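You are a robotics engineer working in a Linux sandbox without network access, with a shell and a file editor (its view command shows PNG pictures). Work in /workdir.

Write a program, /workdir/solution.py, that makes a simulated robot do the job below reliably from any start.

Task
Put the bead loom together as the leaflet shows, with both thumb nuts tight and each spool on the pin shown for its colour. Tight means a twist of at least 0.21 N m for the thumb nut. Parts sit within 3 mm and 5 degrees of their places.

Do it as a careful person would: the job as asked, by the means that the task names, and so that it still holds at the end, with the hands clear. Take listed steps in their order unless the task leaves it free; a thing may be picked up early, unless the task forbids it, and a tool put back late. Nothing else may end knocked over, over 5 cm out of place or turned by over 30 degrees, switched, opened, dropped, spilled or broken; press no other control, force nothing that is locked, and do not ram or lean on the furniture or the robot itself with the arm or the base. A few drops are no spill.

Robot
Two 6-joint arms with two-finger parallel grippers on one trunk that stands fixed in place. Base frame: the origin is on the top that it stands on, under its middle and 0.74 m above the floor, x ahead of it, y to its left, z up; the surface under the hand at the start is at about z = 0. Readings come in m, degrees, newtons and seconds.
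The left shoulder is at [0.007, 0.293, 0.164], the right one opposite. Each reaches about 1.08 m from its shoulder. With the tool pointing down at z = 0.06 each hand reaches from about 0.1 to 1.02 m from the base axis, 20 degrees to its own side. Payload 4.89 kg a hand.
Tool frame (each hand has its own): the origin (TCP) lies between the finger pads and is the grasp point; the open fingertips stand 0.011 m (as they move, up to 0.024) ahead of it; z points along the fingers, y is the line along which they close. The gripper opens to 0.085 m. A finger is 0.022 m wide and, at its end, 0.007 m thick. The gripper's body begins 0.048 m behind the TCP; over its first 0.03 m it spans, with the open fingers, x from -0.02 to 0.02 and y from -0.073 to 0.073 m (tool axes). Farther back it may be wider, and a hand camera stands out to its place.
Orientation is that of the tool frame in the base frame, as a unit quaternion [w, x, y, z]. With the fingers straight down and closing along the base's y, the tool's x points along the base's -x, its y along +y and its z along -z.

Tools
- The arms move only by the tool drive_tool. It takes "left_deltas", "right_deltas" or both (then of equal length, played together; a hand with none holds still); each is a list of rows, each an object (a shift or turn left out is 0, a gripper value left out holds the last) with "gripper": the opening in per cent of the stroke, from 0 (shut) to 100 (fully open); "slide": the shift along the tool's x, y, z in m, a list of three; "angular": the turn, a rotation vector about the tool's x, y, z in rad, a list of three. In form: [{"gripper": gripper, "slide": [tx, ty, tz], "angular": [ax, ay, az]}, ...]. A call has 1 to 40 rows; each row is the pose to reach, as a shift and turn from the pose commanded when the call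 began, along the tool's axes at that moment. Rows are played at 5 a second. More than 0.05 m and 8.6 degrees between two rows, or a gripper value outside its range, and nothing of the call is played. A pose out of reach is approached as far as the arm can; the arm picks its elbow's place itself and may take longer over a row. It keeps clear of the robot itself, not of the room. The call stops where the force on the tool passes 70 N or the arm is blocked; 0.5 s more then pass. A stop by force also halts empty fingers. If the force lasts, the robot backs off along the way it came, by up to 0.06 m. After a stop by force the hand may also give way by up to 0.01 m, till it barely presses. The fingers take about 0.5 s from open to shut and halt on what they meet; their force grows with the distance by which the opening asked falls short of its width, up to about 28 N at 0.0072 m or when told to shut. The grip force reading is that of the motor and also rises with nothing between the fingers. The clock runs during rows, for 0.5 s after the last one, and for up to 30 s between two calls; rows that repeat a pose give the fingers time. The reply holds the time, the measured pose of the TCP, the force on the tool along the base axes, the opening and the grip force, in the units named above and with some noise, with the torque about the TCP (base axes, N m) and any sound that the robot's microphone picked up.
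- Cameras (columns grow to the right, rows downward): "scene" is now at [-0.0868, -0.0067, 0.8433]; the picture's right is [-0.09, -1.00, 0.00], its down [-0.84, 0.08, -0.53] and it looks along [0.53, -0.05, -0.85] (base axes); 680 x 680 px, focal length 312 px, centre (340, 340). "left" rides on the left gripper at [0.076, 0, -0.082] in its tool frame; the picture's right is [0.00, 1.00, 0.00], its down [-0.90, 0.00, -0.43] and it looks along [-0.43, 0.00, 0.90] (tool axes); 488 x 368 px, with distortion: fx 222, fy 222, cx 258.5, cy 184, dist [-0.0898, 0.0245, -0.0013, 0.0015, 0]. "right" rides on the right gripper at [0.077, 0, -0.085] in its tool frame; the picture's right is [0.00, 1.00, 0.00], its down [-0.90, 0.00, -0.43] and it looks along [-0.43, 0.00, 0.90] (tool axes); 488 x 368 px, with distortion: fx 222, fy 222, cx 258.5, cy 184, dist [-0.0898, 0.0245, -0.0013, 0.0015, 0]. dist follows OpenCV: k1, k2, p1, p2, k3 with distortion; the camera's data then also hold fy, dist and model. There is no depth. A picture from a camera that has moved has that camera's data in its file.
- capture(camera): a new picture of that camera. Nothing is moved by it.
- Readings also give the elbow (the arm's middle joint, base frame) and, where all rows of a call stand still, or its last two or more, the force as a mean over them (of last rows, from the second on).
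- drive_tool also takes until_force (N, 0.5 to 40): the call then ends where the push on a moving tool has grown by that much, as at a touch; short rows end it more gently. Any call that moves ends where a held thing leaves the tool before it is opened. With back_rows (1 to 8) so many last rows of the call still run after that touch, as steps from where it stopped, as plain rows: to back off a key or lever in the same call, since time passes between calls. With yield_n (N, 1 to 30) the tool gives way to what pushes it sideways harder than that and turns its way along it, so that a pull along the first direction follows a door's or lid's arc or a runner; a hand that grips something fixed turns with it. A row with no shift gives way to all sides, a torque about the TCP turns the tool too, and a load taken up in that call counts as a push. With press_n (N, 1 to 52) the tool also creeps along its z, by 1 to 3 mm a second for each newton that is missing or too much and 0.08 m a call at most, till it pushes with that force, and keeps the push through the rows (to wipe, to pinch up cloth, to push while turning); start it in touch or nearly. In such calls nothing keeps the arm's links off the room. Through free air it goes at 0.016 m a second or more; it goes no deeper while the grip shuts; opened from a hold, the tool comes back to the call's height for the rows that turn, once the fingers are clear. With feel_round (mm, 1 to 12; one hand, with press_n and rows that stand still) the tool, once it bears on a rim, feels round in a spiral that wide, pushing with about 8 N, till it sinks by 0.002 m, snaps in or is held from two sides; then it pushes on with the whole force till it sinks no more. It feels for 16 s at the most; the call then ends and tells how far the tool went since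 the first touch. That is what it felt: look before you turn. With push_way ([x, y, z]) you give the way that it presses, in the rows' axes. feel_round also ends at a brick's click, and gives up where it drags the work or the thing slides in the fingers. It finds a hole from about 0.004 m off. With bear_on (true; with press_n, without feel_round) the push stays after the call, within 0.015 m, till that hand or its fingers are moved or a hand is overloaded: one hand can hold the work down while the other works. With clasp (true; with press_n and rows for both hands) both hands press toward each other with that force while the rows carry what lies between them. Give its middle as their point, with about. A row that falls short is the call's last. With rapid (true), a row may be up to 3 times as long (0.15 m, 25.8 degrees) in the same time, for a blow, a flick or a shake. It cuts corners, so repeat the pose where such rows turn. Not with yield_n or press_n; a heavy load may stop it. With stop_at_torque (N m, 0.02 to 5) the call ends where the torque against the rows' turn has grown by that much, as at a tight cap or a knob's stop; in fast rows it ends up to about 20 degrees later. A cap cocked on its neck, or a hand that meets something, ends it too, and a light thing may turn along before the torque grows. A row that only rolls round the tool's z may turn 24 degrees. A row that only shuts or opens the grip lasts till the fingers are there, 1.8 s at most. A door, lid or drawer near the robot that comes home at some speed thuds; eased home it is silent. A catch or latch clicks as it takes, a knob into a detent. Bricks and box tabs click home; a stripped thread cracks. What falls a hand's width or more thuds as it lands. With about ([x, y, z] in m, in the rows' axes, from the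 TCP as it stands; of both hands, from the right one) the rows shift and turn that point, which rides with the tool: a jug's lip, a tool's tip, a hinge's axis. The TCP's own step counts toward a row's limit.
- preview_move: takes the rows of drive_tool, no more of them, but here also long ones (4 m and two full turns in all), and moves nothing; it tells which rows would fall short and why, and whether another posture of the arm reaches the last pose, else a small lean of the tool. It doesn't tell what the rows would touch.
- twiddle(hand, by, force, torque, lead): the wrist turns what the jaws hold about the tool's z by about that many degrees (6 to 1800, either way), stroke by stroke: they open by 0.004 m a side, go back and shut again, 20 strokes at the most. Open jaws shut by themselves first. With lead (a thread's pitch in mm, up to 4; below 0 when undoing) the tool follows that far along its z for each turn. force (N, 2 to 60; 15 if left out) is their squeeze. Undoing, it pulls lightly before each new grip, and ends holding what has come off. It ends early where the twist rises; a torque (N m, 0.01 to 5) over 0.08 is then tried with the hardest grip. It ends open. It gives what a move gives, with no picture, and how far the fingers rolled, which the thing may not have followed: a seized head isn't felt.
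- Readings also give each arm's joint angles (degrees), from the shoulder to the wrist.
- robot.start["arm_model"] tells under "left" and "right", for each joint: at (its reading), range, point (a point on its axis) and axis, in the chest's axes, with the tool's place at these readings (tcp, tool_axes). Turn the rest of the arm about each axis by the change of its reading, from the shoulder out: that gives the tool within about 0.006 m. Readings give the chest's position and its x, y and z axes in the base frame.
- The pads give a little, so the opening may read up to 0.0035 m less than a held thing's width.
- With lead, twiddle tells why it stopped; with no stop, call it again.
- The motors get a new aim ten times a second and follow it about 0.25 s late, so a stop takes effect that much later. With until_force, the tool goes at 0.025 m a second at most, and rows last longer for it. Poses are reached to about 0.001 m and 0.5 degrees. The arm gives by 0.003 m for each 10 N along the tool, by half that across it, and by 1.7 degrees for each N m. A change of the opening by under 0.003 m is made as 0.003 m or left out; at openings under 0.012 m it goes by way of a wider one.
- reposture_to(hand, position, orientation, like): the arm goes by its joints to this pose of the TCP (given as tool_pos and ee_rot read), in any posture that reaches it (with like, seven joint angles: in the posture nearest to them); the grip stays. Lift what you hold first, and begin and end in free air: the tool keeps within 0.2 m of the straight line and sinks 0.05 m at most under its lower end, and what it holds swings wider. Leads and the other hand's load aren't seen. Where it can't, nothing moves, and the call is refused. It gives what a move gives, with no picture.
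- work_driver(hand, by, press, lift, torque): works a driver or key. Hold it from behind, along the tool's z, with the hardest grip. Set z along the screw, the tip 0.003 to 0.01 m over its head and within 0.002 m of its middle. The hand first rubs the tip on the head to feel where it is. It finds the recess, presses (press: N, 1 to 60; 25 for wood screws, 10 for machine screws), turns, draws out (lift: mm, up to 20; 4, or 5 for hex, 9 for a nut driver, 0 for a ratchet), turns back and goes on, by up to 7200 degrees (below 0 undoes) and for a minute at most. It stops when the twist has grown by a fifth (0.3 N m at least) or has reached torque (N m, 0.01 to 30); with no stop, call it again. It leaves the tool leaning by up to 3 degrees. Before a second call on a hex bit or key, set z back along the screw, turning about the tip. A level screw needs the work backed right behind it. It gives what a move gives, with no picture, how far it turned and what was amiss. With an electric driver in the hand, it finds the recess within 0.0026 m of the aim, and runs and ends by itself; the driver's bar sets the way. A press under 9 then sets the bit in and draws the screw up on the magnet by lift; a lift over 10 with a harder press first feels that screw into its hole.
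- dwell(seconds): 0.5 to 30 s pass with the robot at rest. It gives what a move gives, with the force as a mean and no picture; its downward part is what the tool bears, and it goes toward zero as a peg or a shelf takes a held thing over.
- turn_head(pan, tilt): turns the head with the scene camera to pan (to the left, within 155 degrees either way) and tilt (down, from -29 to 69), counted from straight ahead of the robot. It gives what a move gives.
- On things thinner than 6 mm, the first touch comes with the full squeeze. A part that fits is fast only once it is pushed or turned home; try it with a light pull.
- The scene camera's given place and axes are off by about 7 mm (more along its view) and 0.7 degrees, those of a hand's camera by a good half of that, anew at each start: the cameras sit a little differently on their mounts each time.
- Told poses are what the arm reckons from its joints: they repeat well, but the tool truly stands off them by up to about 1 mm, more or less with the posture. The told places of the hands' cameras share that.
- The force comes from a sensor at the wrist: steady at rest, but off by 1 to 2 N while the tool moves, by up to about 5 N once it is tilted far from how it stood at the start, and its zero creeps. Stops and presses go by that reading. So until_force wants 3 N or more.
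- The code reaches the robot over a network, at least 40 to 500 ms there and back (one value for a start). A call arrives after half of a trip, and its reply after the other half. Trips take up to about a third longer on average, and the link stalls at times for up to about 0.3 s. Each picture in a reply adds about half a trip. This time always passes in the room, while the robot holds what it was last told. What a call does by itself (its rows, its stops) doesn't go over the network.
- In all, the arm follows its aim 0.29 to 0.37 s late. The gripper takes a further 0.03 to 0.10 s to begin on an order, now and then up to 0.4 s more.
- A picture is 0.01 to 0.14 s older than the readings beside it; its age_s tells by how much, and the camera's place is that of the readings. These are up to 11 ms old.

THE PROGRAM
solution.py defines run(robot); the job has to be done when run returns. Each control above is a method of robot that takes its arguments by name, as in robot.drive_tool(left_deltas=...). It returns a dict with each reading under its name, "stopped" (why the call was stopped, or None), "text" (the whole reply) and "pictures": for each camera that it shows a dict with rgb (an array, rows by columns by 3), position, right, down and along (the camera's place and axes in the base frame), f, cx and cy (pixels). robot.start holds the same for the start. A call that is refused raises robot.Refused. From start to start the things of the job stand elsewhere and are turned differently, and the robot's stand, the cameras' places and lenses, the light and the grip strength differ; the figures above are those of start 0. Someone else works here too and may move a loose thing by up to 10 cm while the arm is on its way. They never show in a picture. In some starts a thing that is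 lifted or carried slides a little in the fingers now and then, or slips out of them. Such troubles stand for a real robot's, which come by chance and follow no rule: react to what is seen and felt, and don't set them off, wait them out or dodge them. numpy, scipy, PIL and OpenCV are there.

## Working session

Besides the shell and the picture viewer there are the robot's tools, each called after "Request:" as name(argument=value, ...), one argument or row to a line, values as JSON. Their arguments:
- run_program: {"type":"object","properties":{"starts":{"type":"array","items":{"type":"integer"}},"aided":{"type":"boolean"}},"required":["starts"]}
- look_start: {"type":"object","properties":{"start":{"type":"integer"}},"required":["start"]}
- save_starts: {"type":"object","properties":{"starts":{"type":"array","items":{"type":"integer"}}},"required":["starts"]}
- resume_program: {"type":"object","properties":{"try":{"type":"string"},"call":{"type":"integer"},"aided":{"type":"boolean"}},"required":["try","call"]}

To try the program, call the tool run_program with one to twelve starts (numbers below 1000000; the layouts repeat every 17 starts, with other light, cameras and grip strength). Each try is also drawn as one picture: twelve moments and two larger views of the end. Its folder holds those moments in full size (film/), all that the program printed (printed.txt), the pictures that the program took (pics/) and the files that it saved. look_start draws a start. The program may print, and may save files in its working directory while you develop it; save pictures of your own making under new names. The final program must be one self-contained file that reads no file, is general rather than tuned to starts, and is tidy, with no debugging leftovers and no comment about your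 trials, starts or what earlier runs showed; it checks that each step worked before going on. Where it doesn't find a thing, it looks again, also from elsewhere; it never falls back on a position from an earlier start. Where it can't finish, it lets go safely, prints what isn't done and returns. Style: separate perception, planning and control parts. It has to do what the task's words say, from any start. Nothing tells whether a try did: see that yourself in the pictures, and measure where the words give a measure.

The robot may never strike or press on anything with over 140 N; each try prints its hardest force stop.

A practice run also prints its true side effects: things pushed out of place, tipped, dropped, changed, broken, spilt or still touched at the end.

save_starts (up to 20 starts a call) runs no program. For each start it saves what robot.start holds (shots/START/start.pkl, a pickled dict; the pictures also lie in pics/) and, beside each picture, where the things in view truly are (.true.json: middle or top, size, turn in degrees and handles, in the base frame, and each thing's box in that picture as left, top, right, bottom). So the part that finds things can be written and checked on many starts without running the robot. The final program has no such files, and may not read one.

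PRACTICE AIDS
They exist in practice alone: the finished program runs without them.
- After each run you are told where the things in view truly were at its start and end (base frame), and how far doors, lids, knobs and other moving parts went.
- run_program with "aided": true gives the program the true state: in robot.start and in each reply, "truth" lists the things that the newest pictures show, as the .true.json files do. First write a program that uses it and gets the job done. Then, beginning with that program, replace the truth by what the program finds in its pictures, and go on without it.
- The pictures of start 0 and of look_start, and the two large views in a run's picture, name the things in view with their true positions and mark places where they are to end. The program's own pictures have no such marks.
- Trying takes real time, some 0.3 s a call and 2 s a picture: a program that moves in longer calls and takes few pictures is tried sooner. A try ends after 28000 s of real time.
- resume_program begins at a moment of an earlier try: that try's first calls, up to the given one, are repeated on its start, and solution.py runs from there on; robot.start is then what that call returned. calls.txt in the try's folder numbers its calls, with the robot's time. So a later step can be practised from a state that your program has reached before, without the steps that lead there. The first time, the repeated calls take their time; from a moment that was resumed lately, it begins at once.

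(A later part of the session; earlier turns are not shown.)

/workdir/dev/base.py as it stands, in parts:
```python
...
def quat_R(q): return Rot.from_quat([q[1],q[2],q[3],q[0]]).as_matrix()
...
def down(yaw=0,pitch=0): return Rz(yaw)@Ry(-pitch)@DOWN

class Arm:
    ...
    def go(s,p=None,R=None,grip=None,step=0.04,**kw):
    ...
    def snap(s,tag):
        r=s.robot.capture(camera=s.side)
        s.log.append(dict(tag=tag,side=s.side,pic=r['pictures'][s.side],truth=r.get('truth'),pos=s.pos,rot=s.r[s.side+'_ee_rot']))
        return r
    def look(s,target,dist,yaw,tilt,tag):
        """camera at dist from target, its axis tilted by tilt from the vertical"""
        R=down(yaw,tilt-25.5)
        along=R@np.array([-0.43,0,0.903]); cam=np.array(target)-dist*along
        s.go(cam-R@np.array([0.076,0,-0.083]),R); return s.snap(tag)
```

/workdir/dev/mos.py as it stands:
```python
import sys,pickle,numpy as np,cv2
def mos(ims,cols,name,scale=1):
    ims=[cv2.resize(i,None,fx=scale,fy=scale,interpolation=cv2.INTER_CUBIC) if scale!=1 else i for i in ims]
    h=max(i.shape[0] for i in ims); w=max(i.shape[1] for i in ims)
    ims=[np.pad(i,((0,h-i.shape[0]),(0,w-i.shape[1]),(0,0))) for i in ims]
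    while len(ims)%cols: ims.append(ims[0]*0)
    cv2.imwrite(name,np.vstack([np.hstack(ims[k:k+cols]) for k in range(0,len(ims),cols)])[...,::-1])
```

View /workdir/pics/a.png

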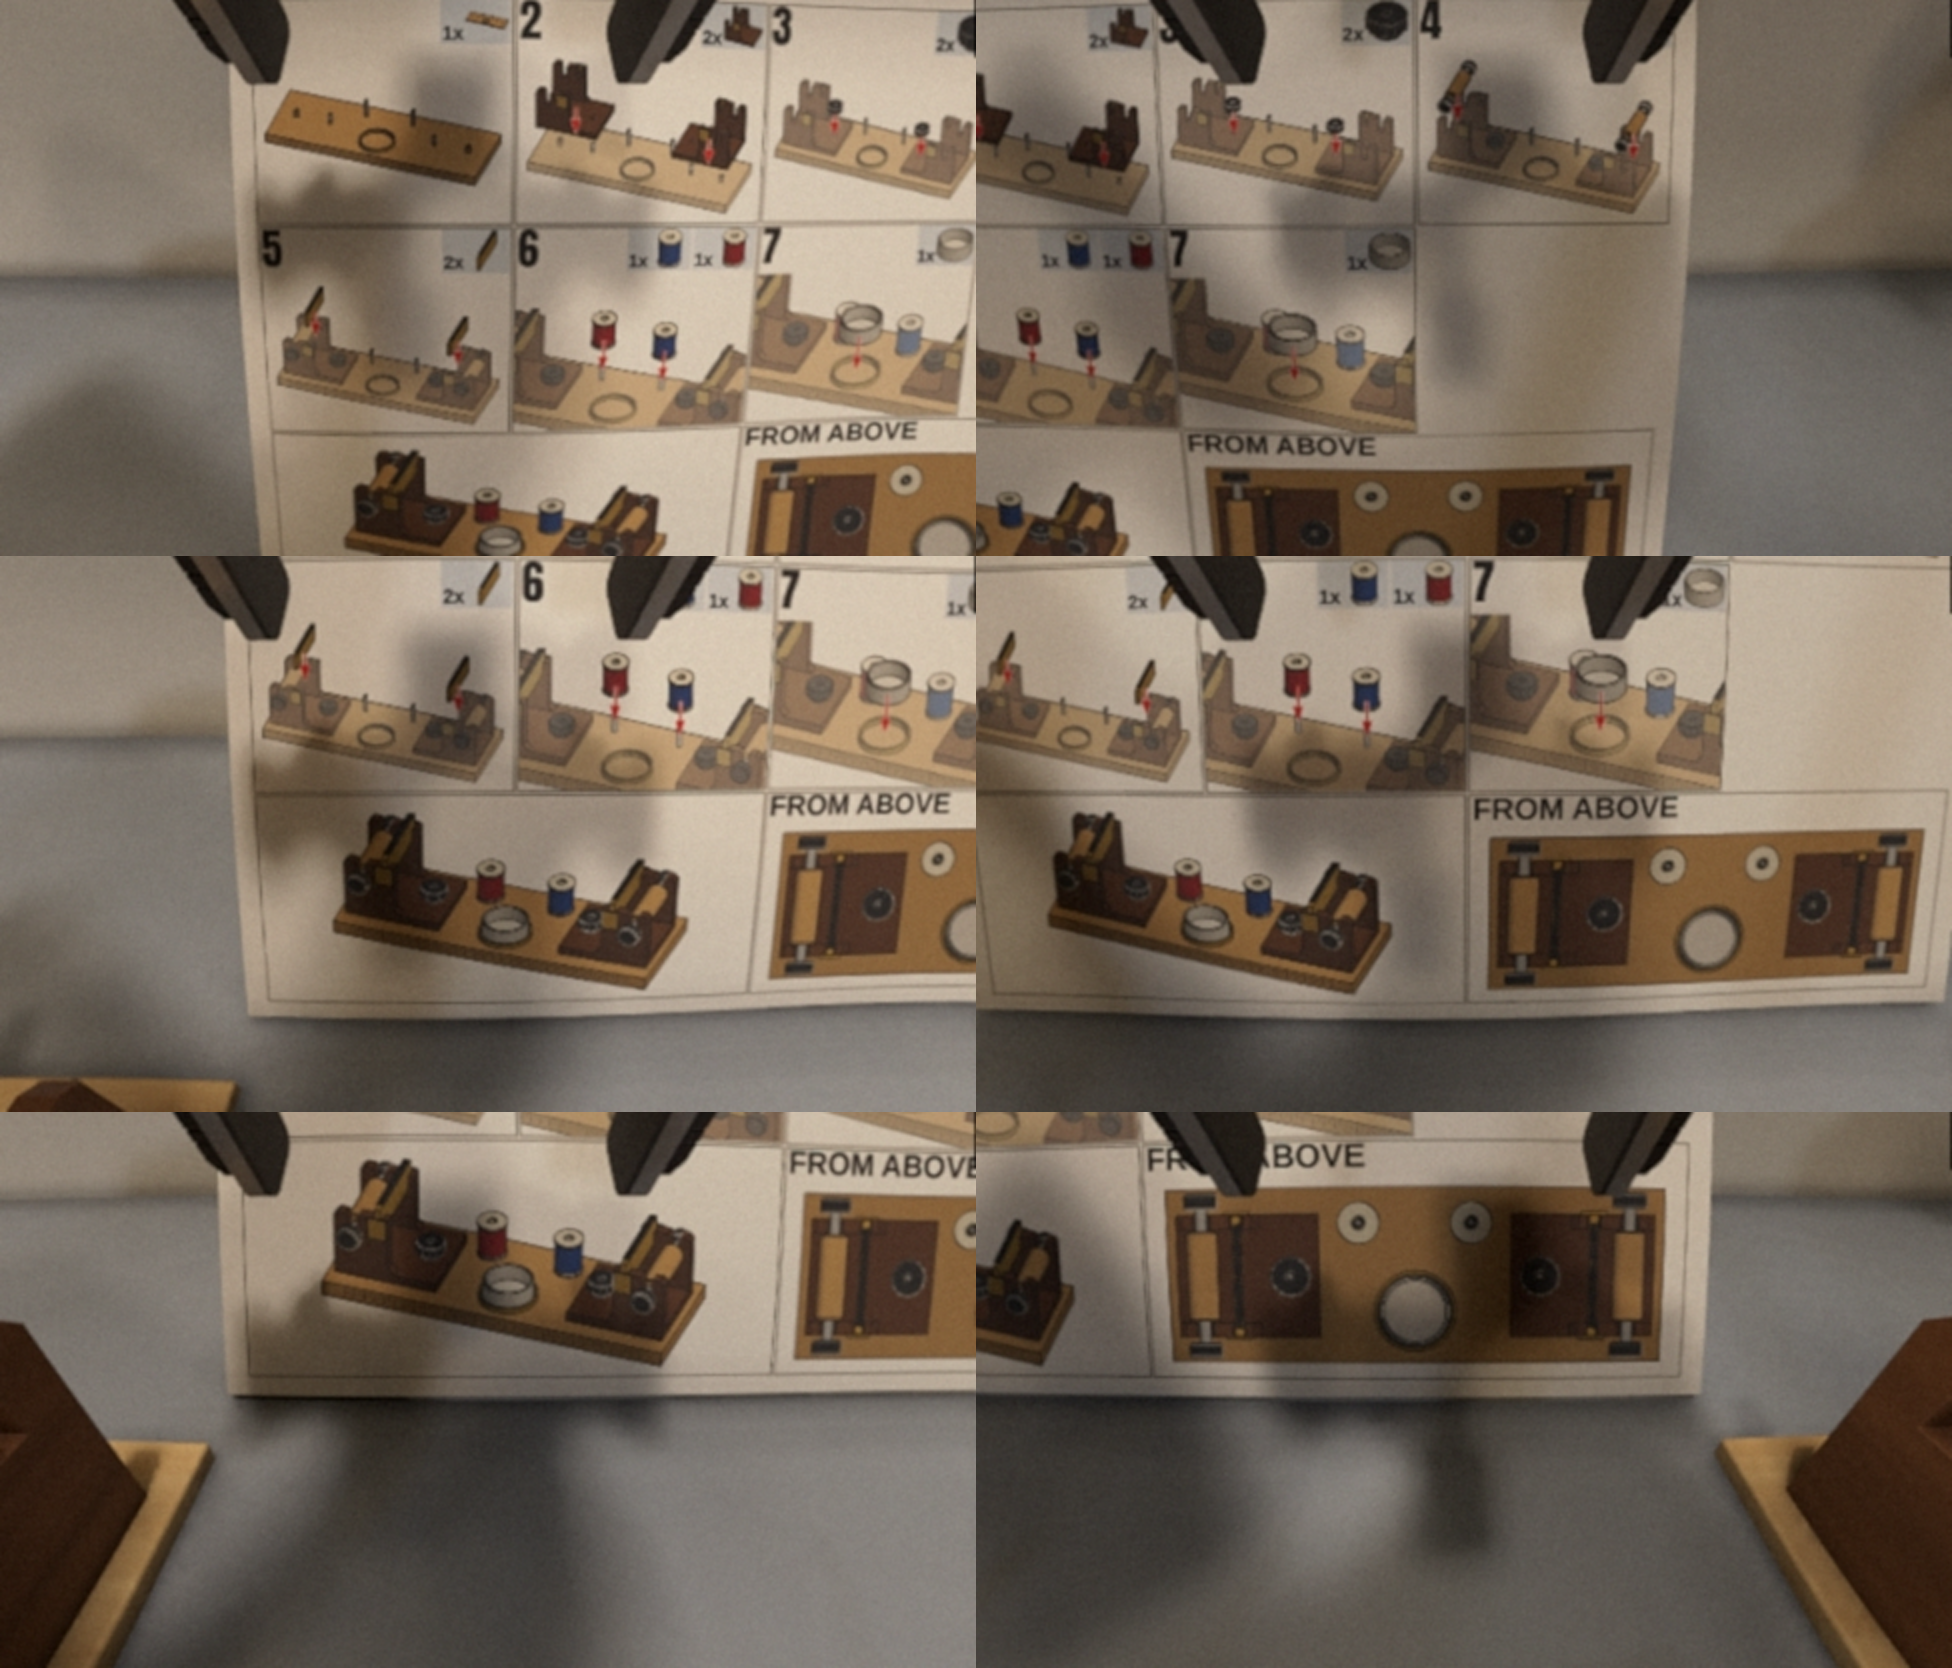

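View /workdir/pics/b.png

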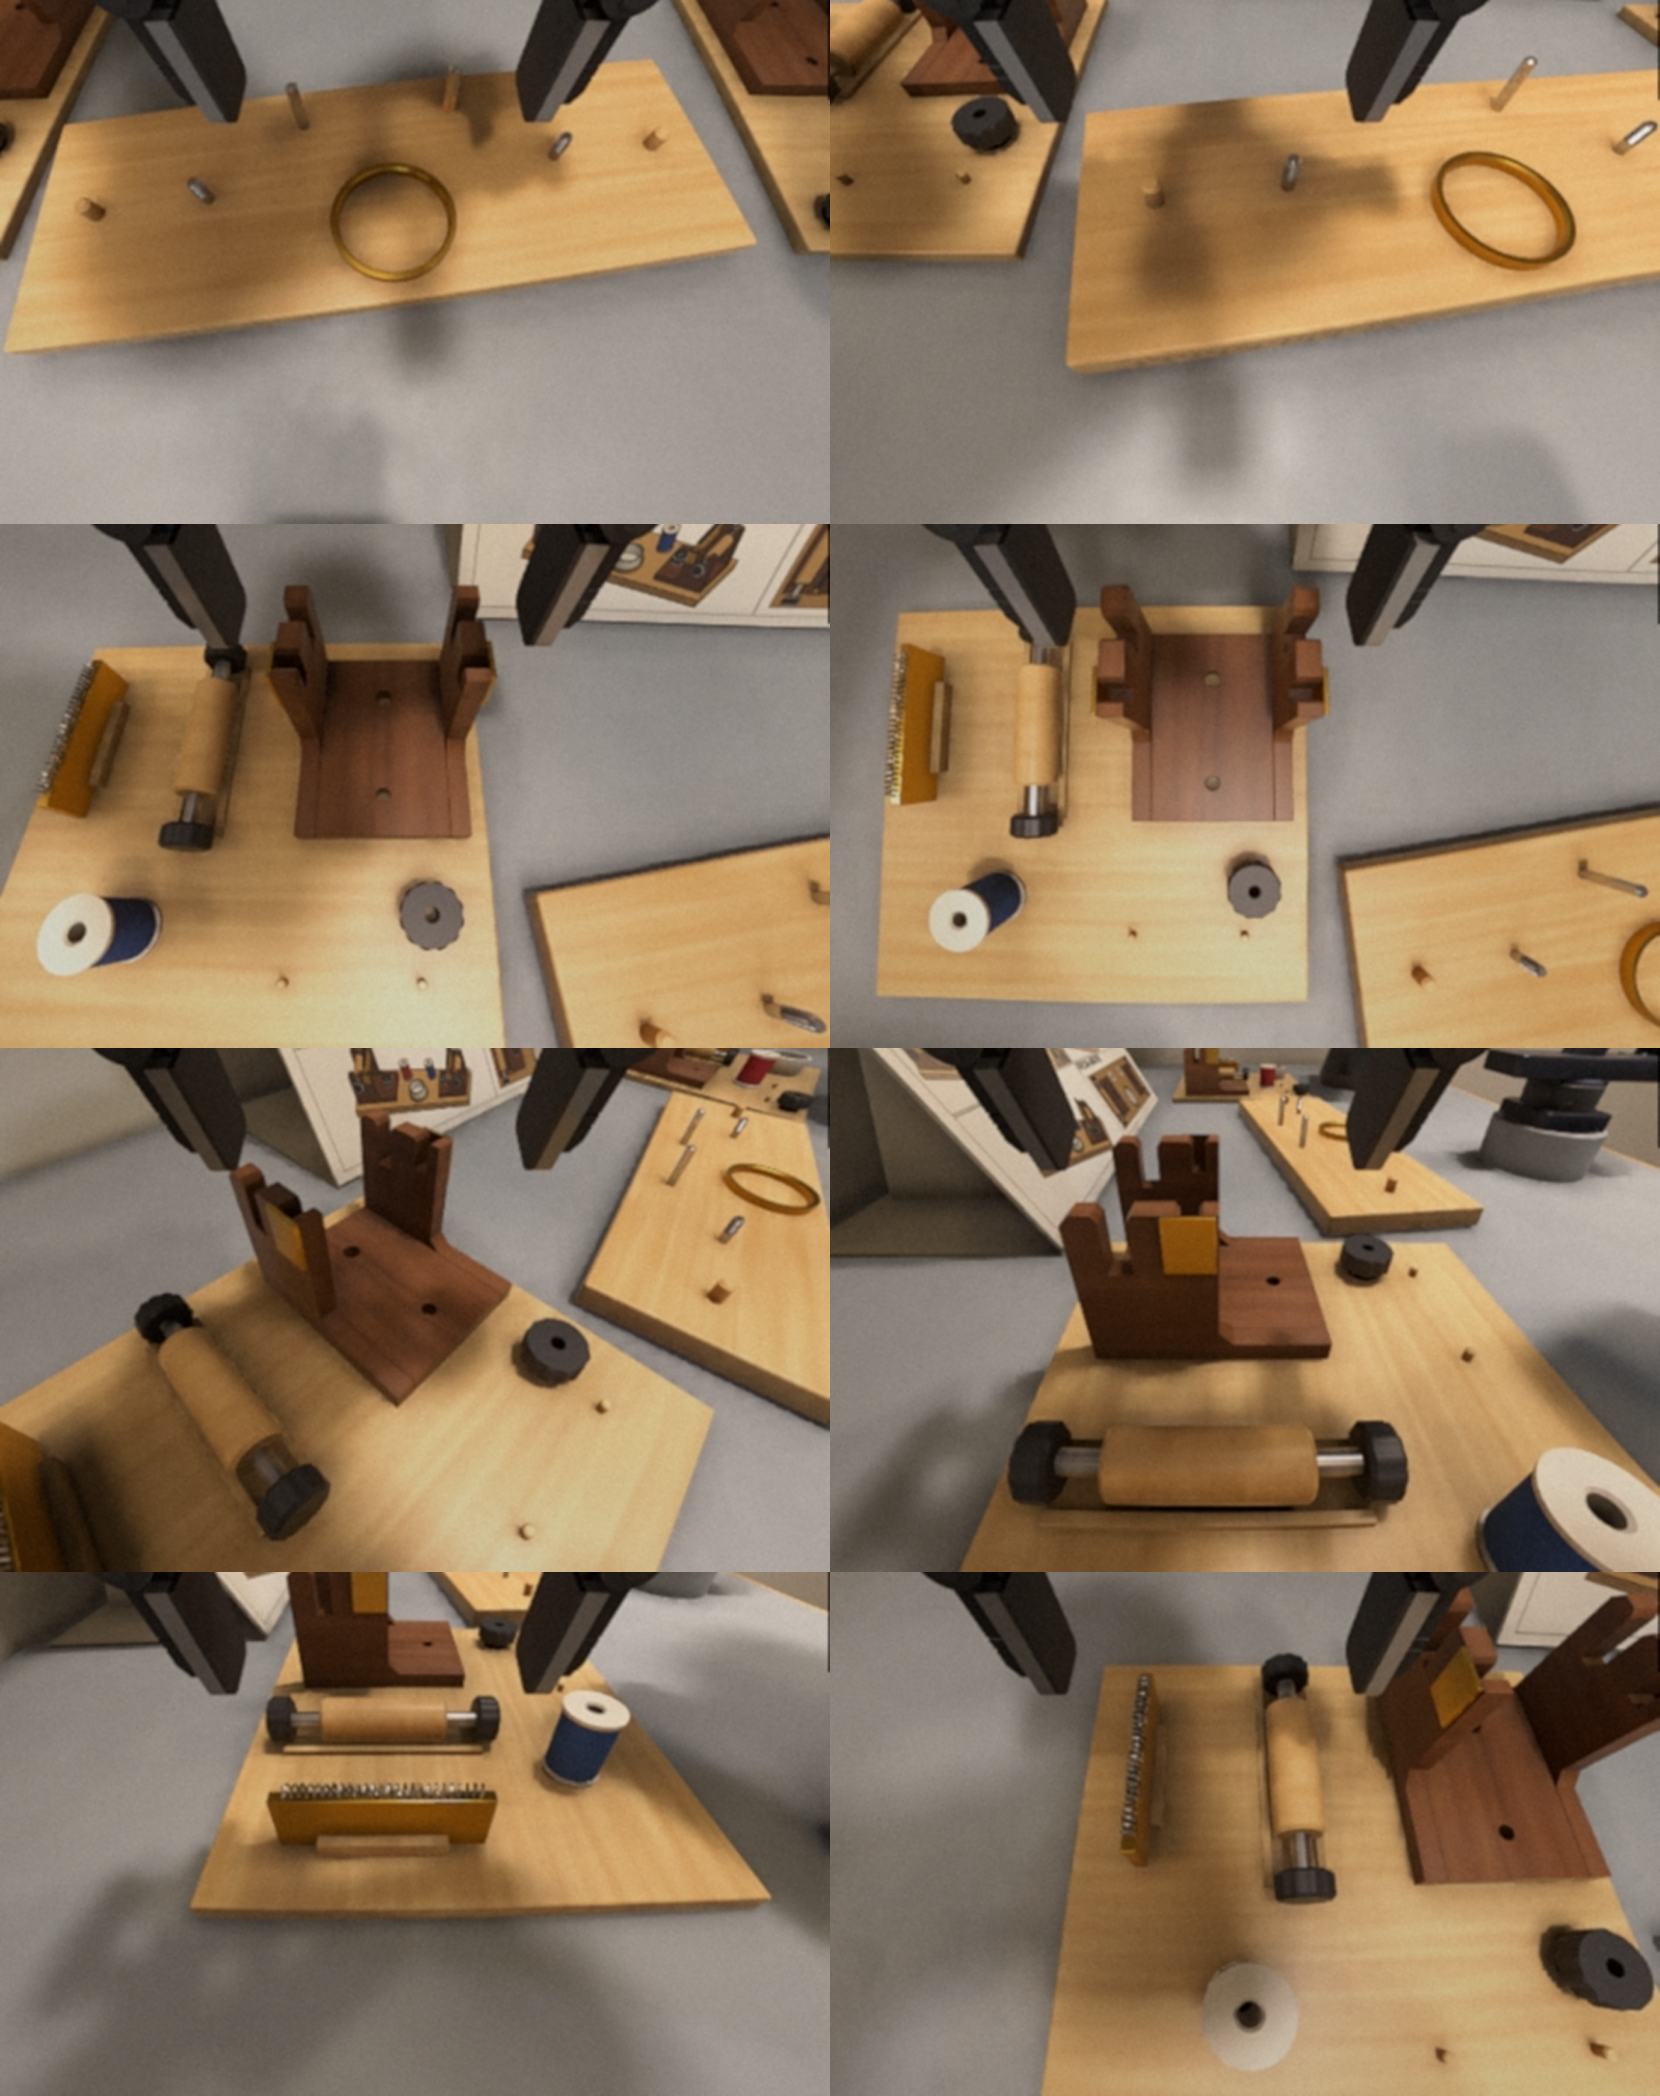

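```bash
cd /workdir; python3 -c "
import sys; sys.path.insert(0,'dev')
from base import *
from mos import mos
np.set_printoptions(precision=4,suppress=True,linewidth=200)
ims=[]
for s in range(17):
    d=pickle.load(open(f'shots/{s}/start.pkl','rb'))
    for side in ('left','right'):
        c=d['pictures'][side]; R=quat_R(d[side+'_ee_rot']); p=np.array(d[side+'_tool_pos'])
        if side=='left' or s<3: print(s,side,R.T@(c['position']-p),R.T@c['along'],R.T@c['right'],c['f'],c['cx'],c['cy'],c['dist'],c['rgb'].shape,d[side+'_opening'])
    ims.append(d['pictures']['left']['rgb'][::-1,::-1])
    print('   ',d['arm_model']['left']['point'][0],d['arm_model']['right']['point'][0],d['chest position'],d['left_joint angles'],d['right_joint angles'])
mos([np.ascontiguousarray(i) for i in ims],5,'pics/a.png',0.75)
"
```

```text
0 left [ 0.0752 -0.0005 -0.0826] [-0.4296  0.0008  0.903 ] [ 0.0005  1.     -0.0007] 222.0 258.5 184.0 [-0.0898  0.0245 -0.0013  0.0015  0.    ] (368, 488, 3) 0.0853
0 right [ 0.0765 -0.0002 -0.0855] [-0.429  -0.0001  0.9033] [-0.0009  1.     -0.0003] 222.0 258.5 184.0 [-0.0898  0.0245 -0.0013  0.0015  0.    ] (368, 488, 3) 0.0853
    [0.06, 0.42, 0.0] [0.06, -0.42, 0.0] [0.0001, 0.0002, 0.1641] [22.6, 14.0, 0.0, 74.5, 88.5, 90.0, 22.7] [-26.2, -10.7, 0.0, 100.7, 90.1, 90.0, -26.3]
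1 left [ 0.0766  0.0001 -0.0848] [-0.4293 -0.0015  0.9032] [-0.0014  1.      0.0009] 222.0 258.5 184.0 [-0.0898  0.0245 -0.0013  0.0015  0.    ] (368, 488, 3) 0.0853
1 right [ 0.0763 -0.0003 -0.0853] [-0.4297 -0.0006  0.903 ] [0.0001 1.     0.0007] 222.0 258.5 184.0 [-0.0898  0.0245 -0.0013  0.0015  0.    ] (368, 488, 3) 0.0853
    [0.06, 0.42, 0.0] [0.06, -0.42, 0.0] [-0.0002, 0.0001, 0.164] [29.6, 9.2, 0.0, 92.9, 102.2, 90.0, 29.6] [-24.0, -13.7, 0.0, 102.1, 88.4, 90.0, -24.0]
2 left [ 0.0768  0.0005 -0.085 ] [-0.4303 -0.0016  0.9027] [-0.0025  1.      0.0005] 222.0 258.5 184.0 [-0.0898  0.0245 -0.0013  0.0015  0.    ] (368, 488, 3) 0.0852
2 right [ 0.0778  0.0004 -0.0848] [-0.4306 -0.0008  0.9026] [-0.0006  1.      0.0006] 222.0 258.5 184.0 [-0.0898  0.0245 -0.0013  0.0015  0.    ] (368, 488, 3) 0.0852
    [0.06, 0.42, 0.0] [0.06, -0.42, 0.0] [0.0001, 0.0001, 0.164] [18.9, 10.9, 0.0, 90.8, 101.8, 90.0, 18.9] [-3.3, -12.4, 0.0, 103.5, 91.2, 89.9, -3.4]
3 left [ 0.0759  0.0003 -0.0848] [-0.4311  0.001   0.9023] [-0.0001  1.     -0.0012] 222.0 258.5 184.0 [-0.0898  0.0245 -0.0013  0.0015  0.    ] (368, 488, 3) 0.0852
    [0.06, 0.42, 0.0] [0.06, -0.42, 0.0] [-0.0003, -0.0, 0.1638] [15.9, 6.6, 0.0, 88.2, 94.8, 90.0, 15.9] [-12.3, -7.3, 0.0, 105.1, 97.8, 90.1, -12.4]
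4 left [ 0.0766  0.0005 -0.085 ] [-0.4301 -0.0001  0.9028] [-0.0002  1.     -0.0001] 222.0 258.5 184.0 [-0.0898  0.0245 -0.0013  0.0015  0.    ] (368, 488, 3) 0.0853
    [0.06, 0.42, 0.0] [0.06, -0.42, 0.0] [0.0001, -0.0001, 0.164] [2.8, -5.3, 0.0, 108.8, 103.5, 90.1, 2.8] [3.2, -5.0, 0.0, 107.9, 102.9, 90.0, 3.4]
5 left [ 0.0777  0.     -0.0848] [-0.431  -0.0004  0.9024] [-0.0021  1.     -0.0006] 222.0 258.5 184.0 [-0.0898  0.0245 -0.0013  0.0015  0.    ] (368, 488, 3) 0.0852
    [0.06, 0.42, 0.0] [0.06, -0.42, 0.0] [-0.0, -0.0, 0.164] [20.5, 12.5, 0.0, 88.8, 101.3, 90.0, 20.5] [-13.5, 13.0, 0.0, 89.0, 102.1, 90.0, -13.4]
6 left [ 0.0773 -0.0006 -0.0847] [-0.4297  0.0014  0.903 ] [ 0.0019  1.     -0.0006] 222.0 258.5 184.0 [-0.0898  0.0245 -0.0013  0.0015  0.    ] (368, 488, 3) 0.0853
    [0.06, 0.42, 0.0] [0.06, -0.42, 0.0] [-0.0002, -0.0001, 0.1641] [27.8, 19.9, 0.0, 72.8, 92.8, 90.0, 27.7] [-29.6, -2.0, 0.0, 107.5, 105.5, 90.0, -29.6]
7 left [ 0.077  -0.0005 -0.0848] [-0.4318 -0.0014  0.902 ] [0.0007 1.     0.0018] 222.0 258.5 184.0 [-0.0898  0.0245 -0.0013  0.0015  0.    ] (368, 488, 3) 0.0852
    [0.06, 0.42, 0.0] [0.06, -0.42, 0.0] [-0.0001, -0.0001, 0.164] [35.5, 16.3, 0.0, 85.3, 101.6, 90.0, 35.5] [0.5, -4.1, 0.0, 105.0, 100.9, 90.0, 0.5]
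8 left [ 0.0766  0.0005 -0.0847] [-0.4328  0.      0.9015] [-0.0012  1.     -0.0006] 222.0 258.5 184.0 [-0.0898  0.0245 -0.0013  0.0015  0.    ] (368, 488, 3) 0.0853
    [0.06, 0.42, 0.0] [0.06, -0.42, 0.0] [-0.0002, -0.0, 0.1641] [35.5, 15.4, 0.0, 80.5, 95.8, 90.0, 35.4] [-94.1, -37.4, 0.0, 122.0, 84.6, 90.0, -94.0]
9 left [ 0.0761 -0.0003 -0.0847] [-0.4307 -0.0011  0.9025] [0.0003 1.     0.0013] 222.0 258.5 184.0 [-0.0898  0.0245 -0.0013  0.0015  0.    ] (368, 488, 3) 0.0851
    [0.06, 0.42, 0.0] [0.06, -0.42, 0.0] [-0.0001, 0.0001, 0.1641] [14.7, 5.2, 0.0, 86.3, 91.6, 90.0, 14.7] [-3.2, 0.8, 0.0, 97.3, 98.2, 90.0, -3.2]
10 left [ 0.0766 -0.0002 -0.0847] [-0.4298 -0.0003  0.9029] [0.0019 1.     0.0013] 222.0 258.5 184.0 [-0.0898  0.0245 -0.0013  0.0015  0.    ] (368, 488, 3) 0.0852
    [0.06, 0.42, 0.0] [0.06, -0.42, 0.0] [-0.0001, 0.0001, 0.1639] [32.2, 25.2, 0.0, 64.3, 89.5, 90.0, 32.2] [-27.5, -3.0, 0.0, 106.5, 103.5, 90.0, -27.6]
11 left [ 0.076   0.     -0.0848] [-0.4294 -0.0001  0.9031] [0.001  1.     0.0005] 222.0 258.5 184.0 [-0.0898  0.0245 -0.0013  0.0015  0.    ] (368, 488, 3) 0.0851
    [0.06, 0.42, 0.0] [0.06, -0.42, 0.0] [0.0001, 0.0, 0.164] [31.8, 11.2, 0.0, 86.4, 97.6, 90.0, 31.8] [-31.2, 0.2, 0.0, 97.4, 97.7, 89.9, -31.2]
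12 left [ 0.0762 -0.0006 -0.085 ] [-0.4298  0.0007  0.9029] [ 0.0015  1.     -0.0001] 222.0 258.5 184.0 [-0.0898  0.0245 -0.0013  0.0015  0.    ] (368, 488, 3) 0.0853
    [0.06, 0.42, 0.0] [0.06, -0.42, 0.0] [-0.0001, -0.0002, 0.164] [33.0, 12.4, 0.0, 83.3, 95.7, 90.0, 33.0] [-17.5, -15.9, 0.0, 107.0, 91.1, 90.1, -17.6]
13 left [ 0.0774  0.0003 -0.0848] [-0.4316  0.0001  0.9021] [-0.0003  1.     -0.0002] 222.0 258.5 184.0 [-0.0898  0.0245 -0.0013  0.0015  0.    ] (368, 488, 3) 0.0851
    [0.06, 0.42, 0.0] [0.06, -0.42, 0.0] [0.0001, -0.0001, 0.1639] [28.6, 20.9, 0.0, 69.6, 90.5, 90.1, 28.6] [-23.8, -6.6, 0.0, 103.9, 97.3, 90.0, -23.8]
14 left [ 0.0766  0.0008 -0.0847] [-0.4305  0.0003  0.9025] [-0.0002  1.     -0.0004] 222.0 258.5 184.0 [-0.0898  0.0245 -0.0013  0.0015  0.    ] (368, 488, 3) 0.0851
    [0.06, 0.42, 0.0] [0.06, -0.42, 0.0] [0.0001, 0.0001, 0.164] [29.6, 22.2, 0.0, 64.9, 87.1, 90.0, 29.6] [-97.9, -35.7, 0.0, 114.5, 78.8, 90.0, -97.9]
15 left [ 0.0766  0.0002 -0.0847] [-0.4299 -0.0017  0.9029] [0.0004 1.     0.002 ] 222.0 258.5 184.0 [-0.0898  0.0245 -0.0013  0.0015  0.    ] (368, 488, 3) 0.0852
    [0.06, 0.42, 0.0] [0.06, -0.42, 0.0] [0.0001, -0.0001, 0.1641] [31.2, 24.1, 0.0, 66.7, 90.7, 90.0, 31.2] [-102.0, -39.2, 0.0, 121.6, 82.3, 90.0, -101.9]
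16 left [ 0.0773 -0.0001 -0.0849] [-0.4294  0.0018  0.9031] [ 0.0006  1.     -0.0017] 222.0 258.5 184.0 [-0.0898  0.0245 -0.0013  0.0015  0.    ] (368, 488, 3) 0.0853
    [0.06, 0.42, 0.0] [0.06, -0.42, 0.0] [0.0001, 0.0001, 0.1638] [21.9, 13.4, 0.0, 83.0, 96.5, 90.1, 22.0] [1.3, -7.1, 0.0, 108.9, 101.8, 90.0, 1.3]
```

View /workdir/pics/a.png

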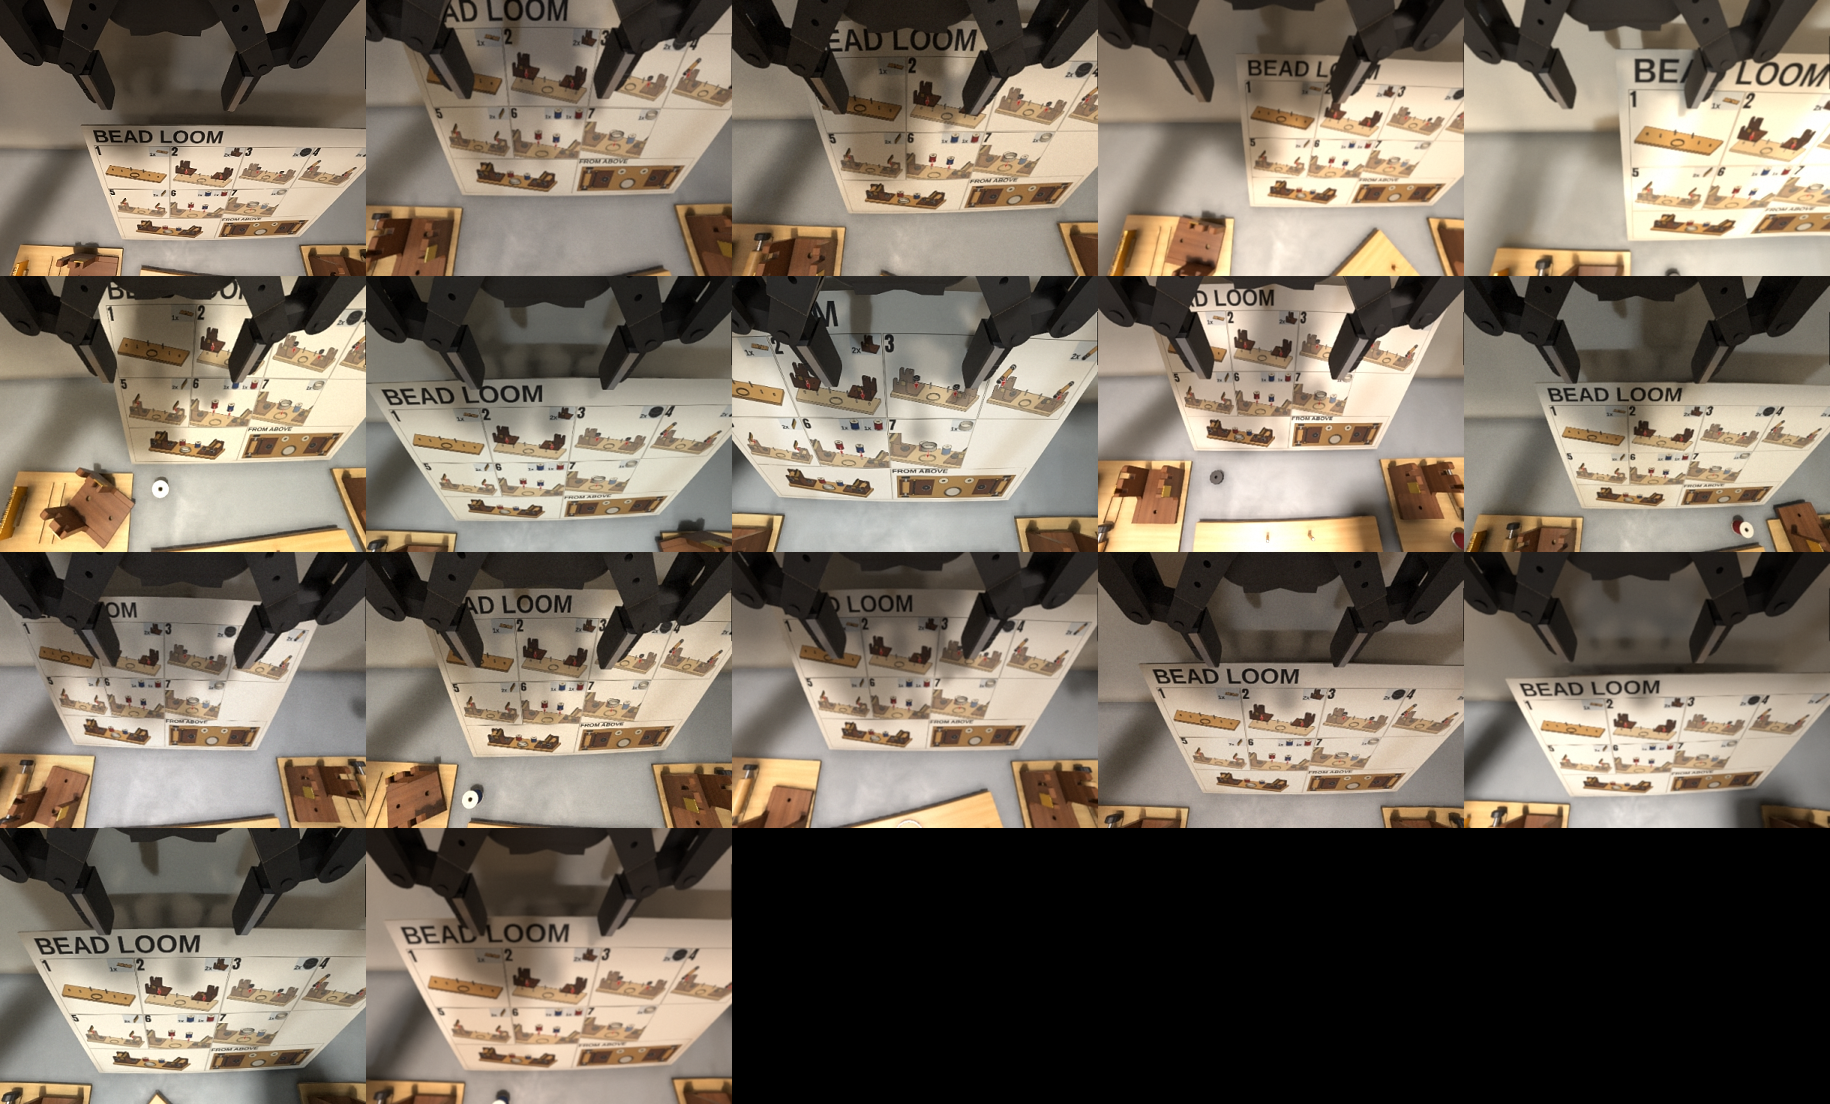

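```bash
cd /workdir
cat dev/base.py > solution.py; cat >> solution.py <<'EOF'

def run(robot):
    log=[]
    L=Arm(robot,'left',log); Rr=Arm(robot,'right',log)
    L.go([0.35,0.1,0.33])
    L.go([0.25,0.0,0.25])
    for yaw,tilt,d,t in ((0,15,0.3,(0.222,-0.025)),(-90,20,0.27,(0.222,-0.025)),(-90,45,0.16,(0.21,0.07)),(-45,25,0.2,(0.222,0.0)),(0,50,0.15,(0.21,0.075)),(0,50,0.15,(0.24,-0.025)),(0,25,0.15,(0.222,-0.025)),(0,25,0.15,(0.21,0.075)),(0,25,0.15,(0.235,-0.125)),(60,25,0.2,(0.222,-0.025)),(90,25,0.25,(0.222,-0.025))):
        L.look([t[0],t[1],0.02],d,yaw,tilt,'bed')
    L.go([0.3,0.2,0.25],down())
    L.look([0.335,0.222,0.05],0.15,0,25,'frame')
    L.look([0.335,0.222,0.05],0.15,0,0,'frame')
    L.look([0.335,0.222,0.05],0.16,0,55,'frame')
    L.look([0.335,0.222,0.05],0.17,40,45,'frame')
    L.look([0.335,0.222,0.05],0.17,85,55,'frame')
    L.look([0.335,0.222,0.05],0.15,85,10,'frame')
    L.look([0.335,0.222,0.05],0.17,0,25,'frame')
    L.look([0.335,0.222,0.05],0.15,-90,10,'frame')
    L.look([0.335,0.222,0.05],0.17,-90,60,'frame')
    L.look([0.335,0.35,0.02],0.15,-90,60,'roller')
    L.look([0.335,0.35,0.02],0.14,-90,20,'roller')
    L.go([0.335,0.35,0.13],down())
    L.look([0.335,0.38,0.03],0.13,0,25,'comb')
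    L.look([0.251,0.201,0.02],0.15,30,45,'nut')
    L.go([0.3,0.2,0.25],down())
    Rr.go([0.35,-0.35,0.25])
    Rr.look([0.3,-0.36,0],0.3,0,15,'board')
    Rr.look([0.25,-0.36,0.02],0.17,0,20,'dish')
    Rr.look([0.25,-0.4,0.02],0.17,-90,45,'dish')
    Rr.look([0.25,-0.36,0.02],0.22,-90,20,'dish')
    Rr.go([0.35,-0.35,0.25],down())
    Rr.look([0.25,-0.40,0.02],0.18,90,45,'dish')
    Rr.go([0.35,-0.35,0.25],down())
    Rr.go([0.3,-0.12,0.18],down(90))
    L.look([0.3,-0.12,0.2],0.22,-90,85,'grip')
    for g in (42,33,12):
        Rr.go(grip=g); L.snap('grip'); log[-1]['other']=(Rr.pos,Rr.r['right_ee_rot'],Rr.r['right_opening']); Rr.snap('own'); log[-1]['open']=Rr.r['right_opening']
    Rr.go(R=down(0)); L.snap('grip'); log[-1]['other']=(Rr.pos,Rr.r['right_ee_rot'],Rr.r['right_opening'])
    pickle.dump(log,open('log.pkl','wb'))
EOF
```

```text
(no output)
```

Request:
run_program(
  starts=[1],
  aided=true,
)

```text
start 1: the program ran to its end; ended at 96 s after 80 calls; force stops 0; side effects: none; picture: runs/003_start1/film.png
truly, at the start (base frame, m): loom bed middle [0.222, -0.025, 0.024], turned -82.0 degrees; end frame middle [0.335, 0.222, 0.044], turned 0.0 degrees; warp roller middle [0.335, 0.314, 0.021], turned -90.0 degrees; spring comb middle [0.335, 0.38, 0.025], turned -90.0 degrees; thread spool middle [0.243, 0.338, 0.027], turned -112.0 degrees; end frame middle [0.335, -0.292, 0.044], turned 0.0 degrees; warp roller middle [0.335, -0.384, 0.021], turned -90.0 degrees; spring comb middle [0.335, -0.45, 0.025], turned -90.0 degrees; thread spool middle [0.25, -0.321, 0.027], turned -50.0 degrees; bead dish middle [0.229, -0.422, 0.019], turned -90.0 degrees; thumb nut middle [0.251, 0.201, 0.017], turned 166.0 degrees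; thumb nut middle [0.202, -0.264, 0.017], turned 121.0 degrees; leaflet middle [0.525, -0.035, 0.133], turned -90.0 degrees; parts board middle [0.295, -0.36, 0.009], turned -90.0 degrees; parts board middle [0.295, 0.29, 0.009], turned -90.0 degrees
truly, at the end (base frame, m): loom bed middle [0.222, -0.025, 0.024], turned -82.0 degrees; end frame middle [0.33, 0.179, 0.044], turned 27.0 degrees; warp roller middle [0.335, 0.314, 0.021], turned -90.0 degrees; spring comb middle [0.335, 0.38, 0.025], turned -90.0 degrees; thread spool middle [0.243, 0.338, 0.027], turned -112.0 degrees; end frame middle [0.335, -0.292, 0.044], turned 0.0 degrees; warp roller middle [0.335, -0.384, 0.021], turned -90.0 degrees; spring comb middle [0.335, -0.45, 0.025], turned -90.0 degrees; thread spool middle [0.25, -0.321, 0.027], turned -50.0 degrees; bead dish middle [0.229, -0.422, 0.019], turned -90.0 degrees; thumb nut middle [0.251, 0.201, 0.017], turned 166.0 degrees; thumb nut middle [0.202, -0.264, 0.017], turned 121.0 degrees; leaflet middle [0.525, -0.035, 0.133], turned -90.0 degrees; parts board middle [0.295, -0.36, 0.009], turned -90.0 degrees; parts board middle [0.295, 0.29, 0.009], turned -90.0 degrees
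en 0.0853 pics [] [-14.0, -28.9, 0.0, 143.6, 114.5, 89.9, -14.1]
left go [0.3554 0.38   0.0642] -> [0.3556 0.3796 0.0644] F [ 0.2 -0.7  0.3] open 0.0853 pics [] [-18.8, -16.4, 0.0, 148.8, 131.7, 90.2, -18.9]
left go [0.2452 0.1977 0.0733] -> [0.2445 0.1977 0.0736] F [1.1 0.2 0.1] open 0.0853 pics [] [38.9, -15.7, 0.0, 152.3, 144.0, 108.5, 67.6]
left go [0.3  0.2  0.25] -> [0.2996 0.1998 0.2502] F [ 0.1  0.5 -0.1] open 0.0853 pics [] [18.1, -27.0, 0.0, 124.4, 97.5, 89.8, 17.9]
right go [ 0.35 -0.35  0.25] -> [ 0.3494 -0.3498  0.2496] F [ 0.2 -0.6 -0.1] open 0.0853 pics [] [-13.0, -31.9, 0.0, 126.8, 95.0, 90.1, -13.0]
right go [ 0.2821 -0.36    0.1944] -> [ 0.2813 -0.3599  0.1945] F [0.1 0.3 0.7] open 0.0853 pics [] [-16.9, -36.1, 0.0, 134.5, 88.5, 92.8, -16.7]
right go [ 0.2596 -0.36    0.0899] -> [ 0.2593 -0.3603  0.0898] F [ 0.1 -0.2  0.6] open 0.0853 pics [] [-20.4, -40.0, 0.0, 152.4, 107.1, 92.0, -20.3]
right go [ 0.25   -0.3792  0.0874] -> [ 0.2588 -0.3615  0.0898] F [-0.2  0.1  0.2] open 0.0853 pics [] [-20.6, -41.4, 0.0, 153.0, 107.4, 92.2, -15.6]
right go [ 0.25   -0.3526  0.1369] -> [ 0.2545 -0.3597  0.1455] F [-0.2  0.8  0.3] open 0.0853 pics [] [-15.2, -22.4, 0.0, 135.2, 84.2, 95.9, -8.5]
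right go [ 0.35 -0.35  0.25] -> [ 0.3066 -0.2619  0.2484] F [0.  0.5 0.4] open 0.0853 pics [] [3.3, -17.4, 0.0, 116.1, 75.1, 87.7, -82.0]
right go [ 0.25   -0.4279  0.0945] -> [ 0.3061 -0.354   0.0935] F [0.  2.  1.3] open 0.0853 pics [] [-12.2, 1.3, 0.0, 128.1, 87.7, 94.2, -175.4]
right go [ 0.35 -0.35  0.25] -> [ 0.3186 -0.2348  0.2543] F [-0.2  0.6  0.1] open 0.0853 pics [] [8.7, -14.2, 0.0, 113.0, 76.4, 87.7, -67.6]
right go [ 0.3  -0.12  0.18] -> [ 0.0745 -0.2292  0.2809] F [-0.3  0.6  0.1] open 0.0853 pics [] [24.3, -44.9, 0.0, 123.8, 57.8, 81.9, -143.1]
left go [ 0.3    -0.0109  0.2427] -> [ 0.2995 -0.0109  0.243 ] F [ 1.1  2.5 -2.2] open 0.0853 pics [] [18.7, -11.0, 0.0, 142.9, 160.2, 35.4, -56.6]
right go [ 0.3  -0.12  0.18] -> [ 0.0748 -0.2291  0.2809] F [-0.1  0.8  0.1] open 0.036 pics [] [24.2, -44.8, 0.0, 123.8, 57.8, 81.9, -143.1]
right go [ 0.3  -0.12  0.18] -> [ 0.0748 -0.2291  0.2809] F [-0.1  0.7  0.3] open 0.0279 pics [] [24.2, -44.8, 0.0, 123.8, 57.8, 81.9, -143.1]
right go [ 0.3  -0.12  0.18] -> [ 0.0748 -0.2291  0.2808] F [-0.1  0.5  0.1] open 0.0099 pics [] [24.2, -44.8, 0.0, 123.8, 57.8, 81.9, -143.1]
right go [ 0.3  -0.12  0.18] -> [ 0.0747 -0.2287  0.2806] F [0.  0.7 0.8] open 0.0099 pics [] [24.0, -44.9, 0.0, 123.9, 57.7, 81.7, -53.5]
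```

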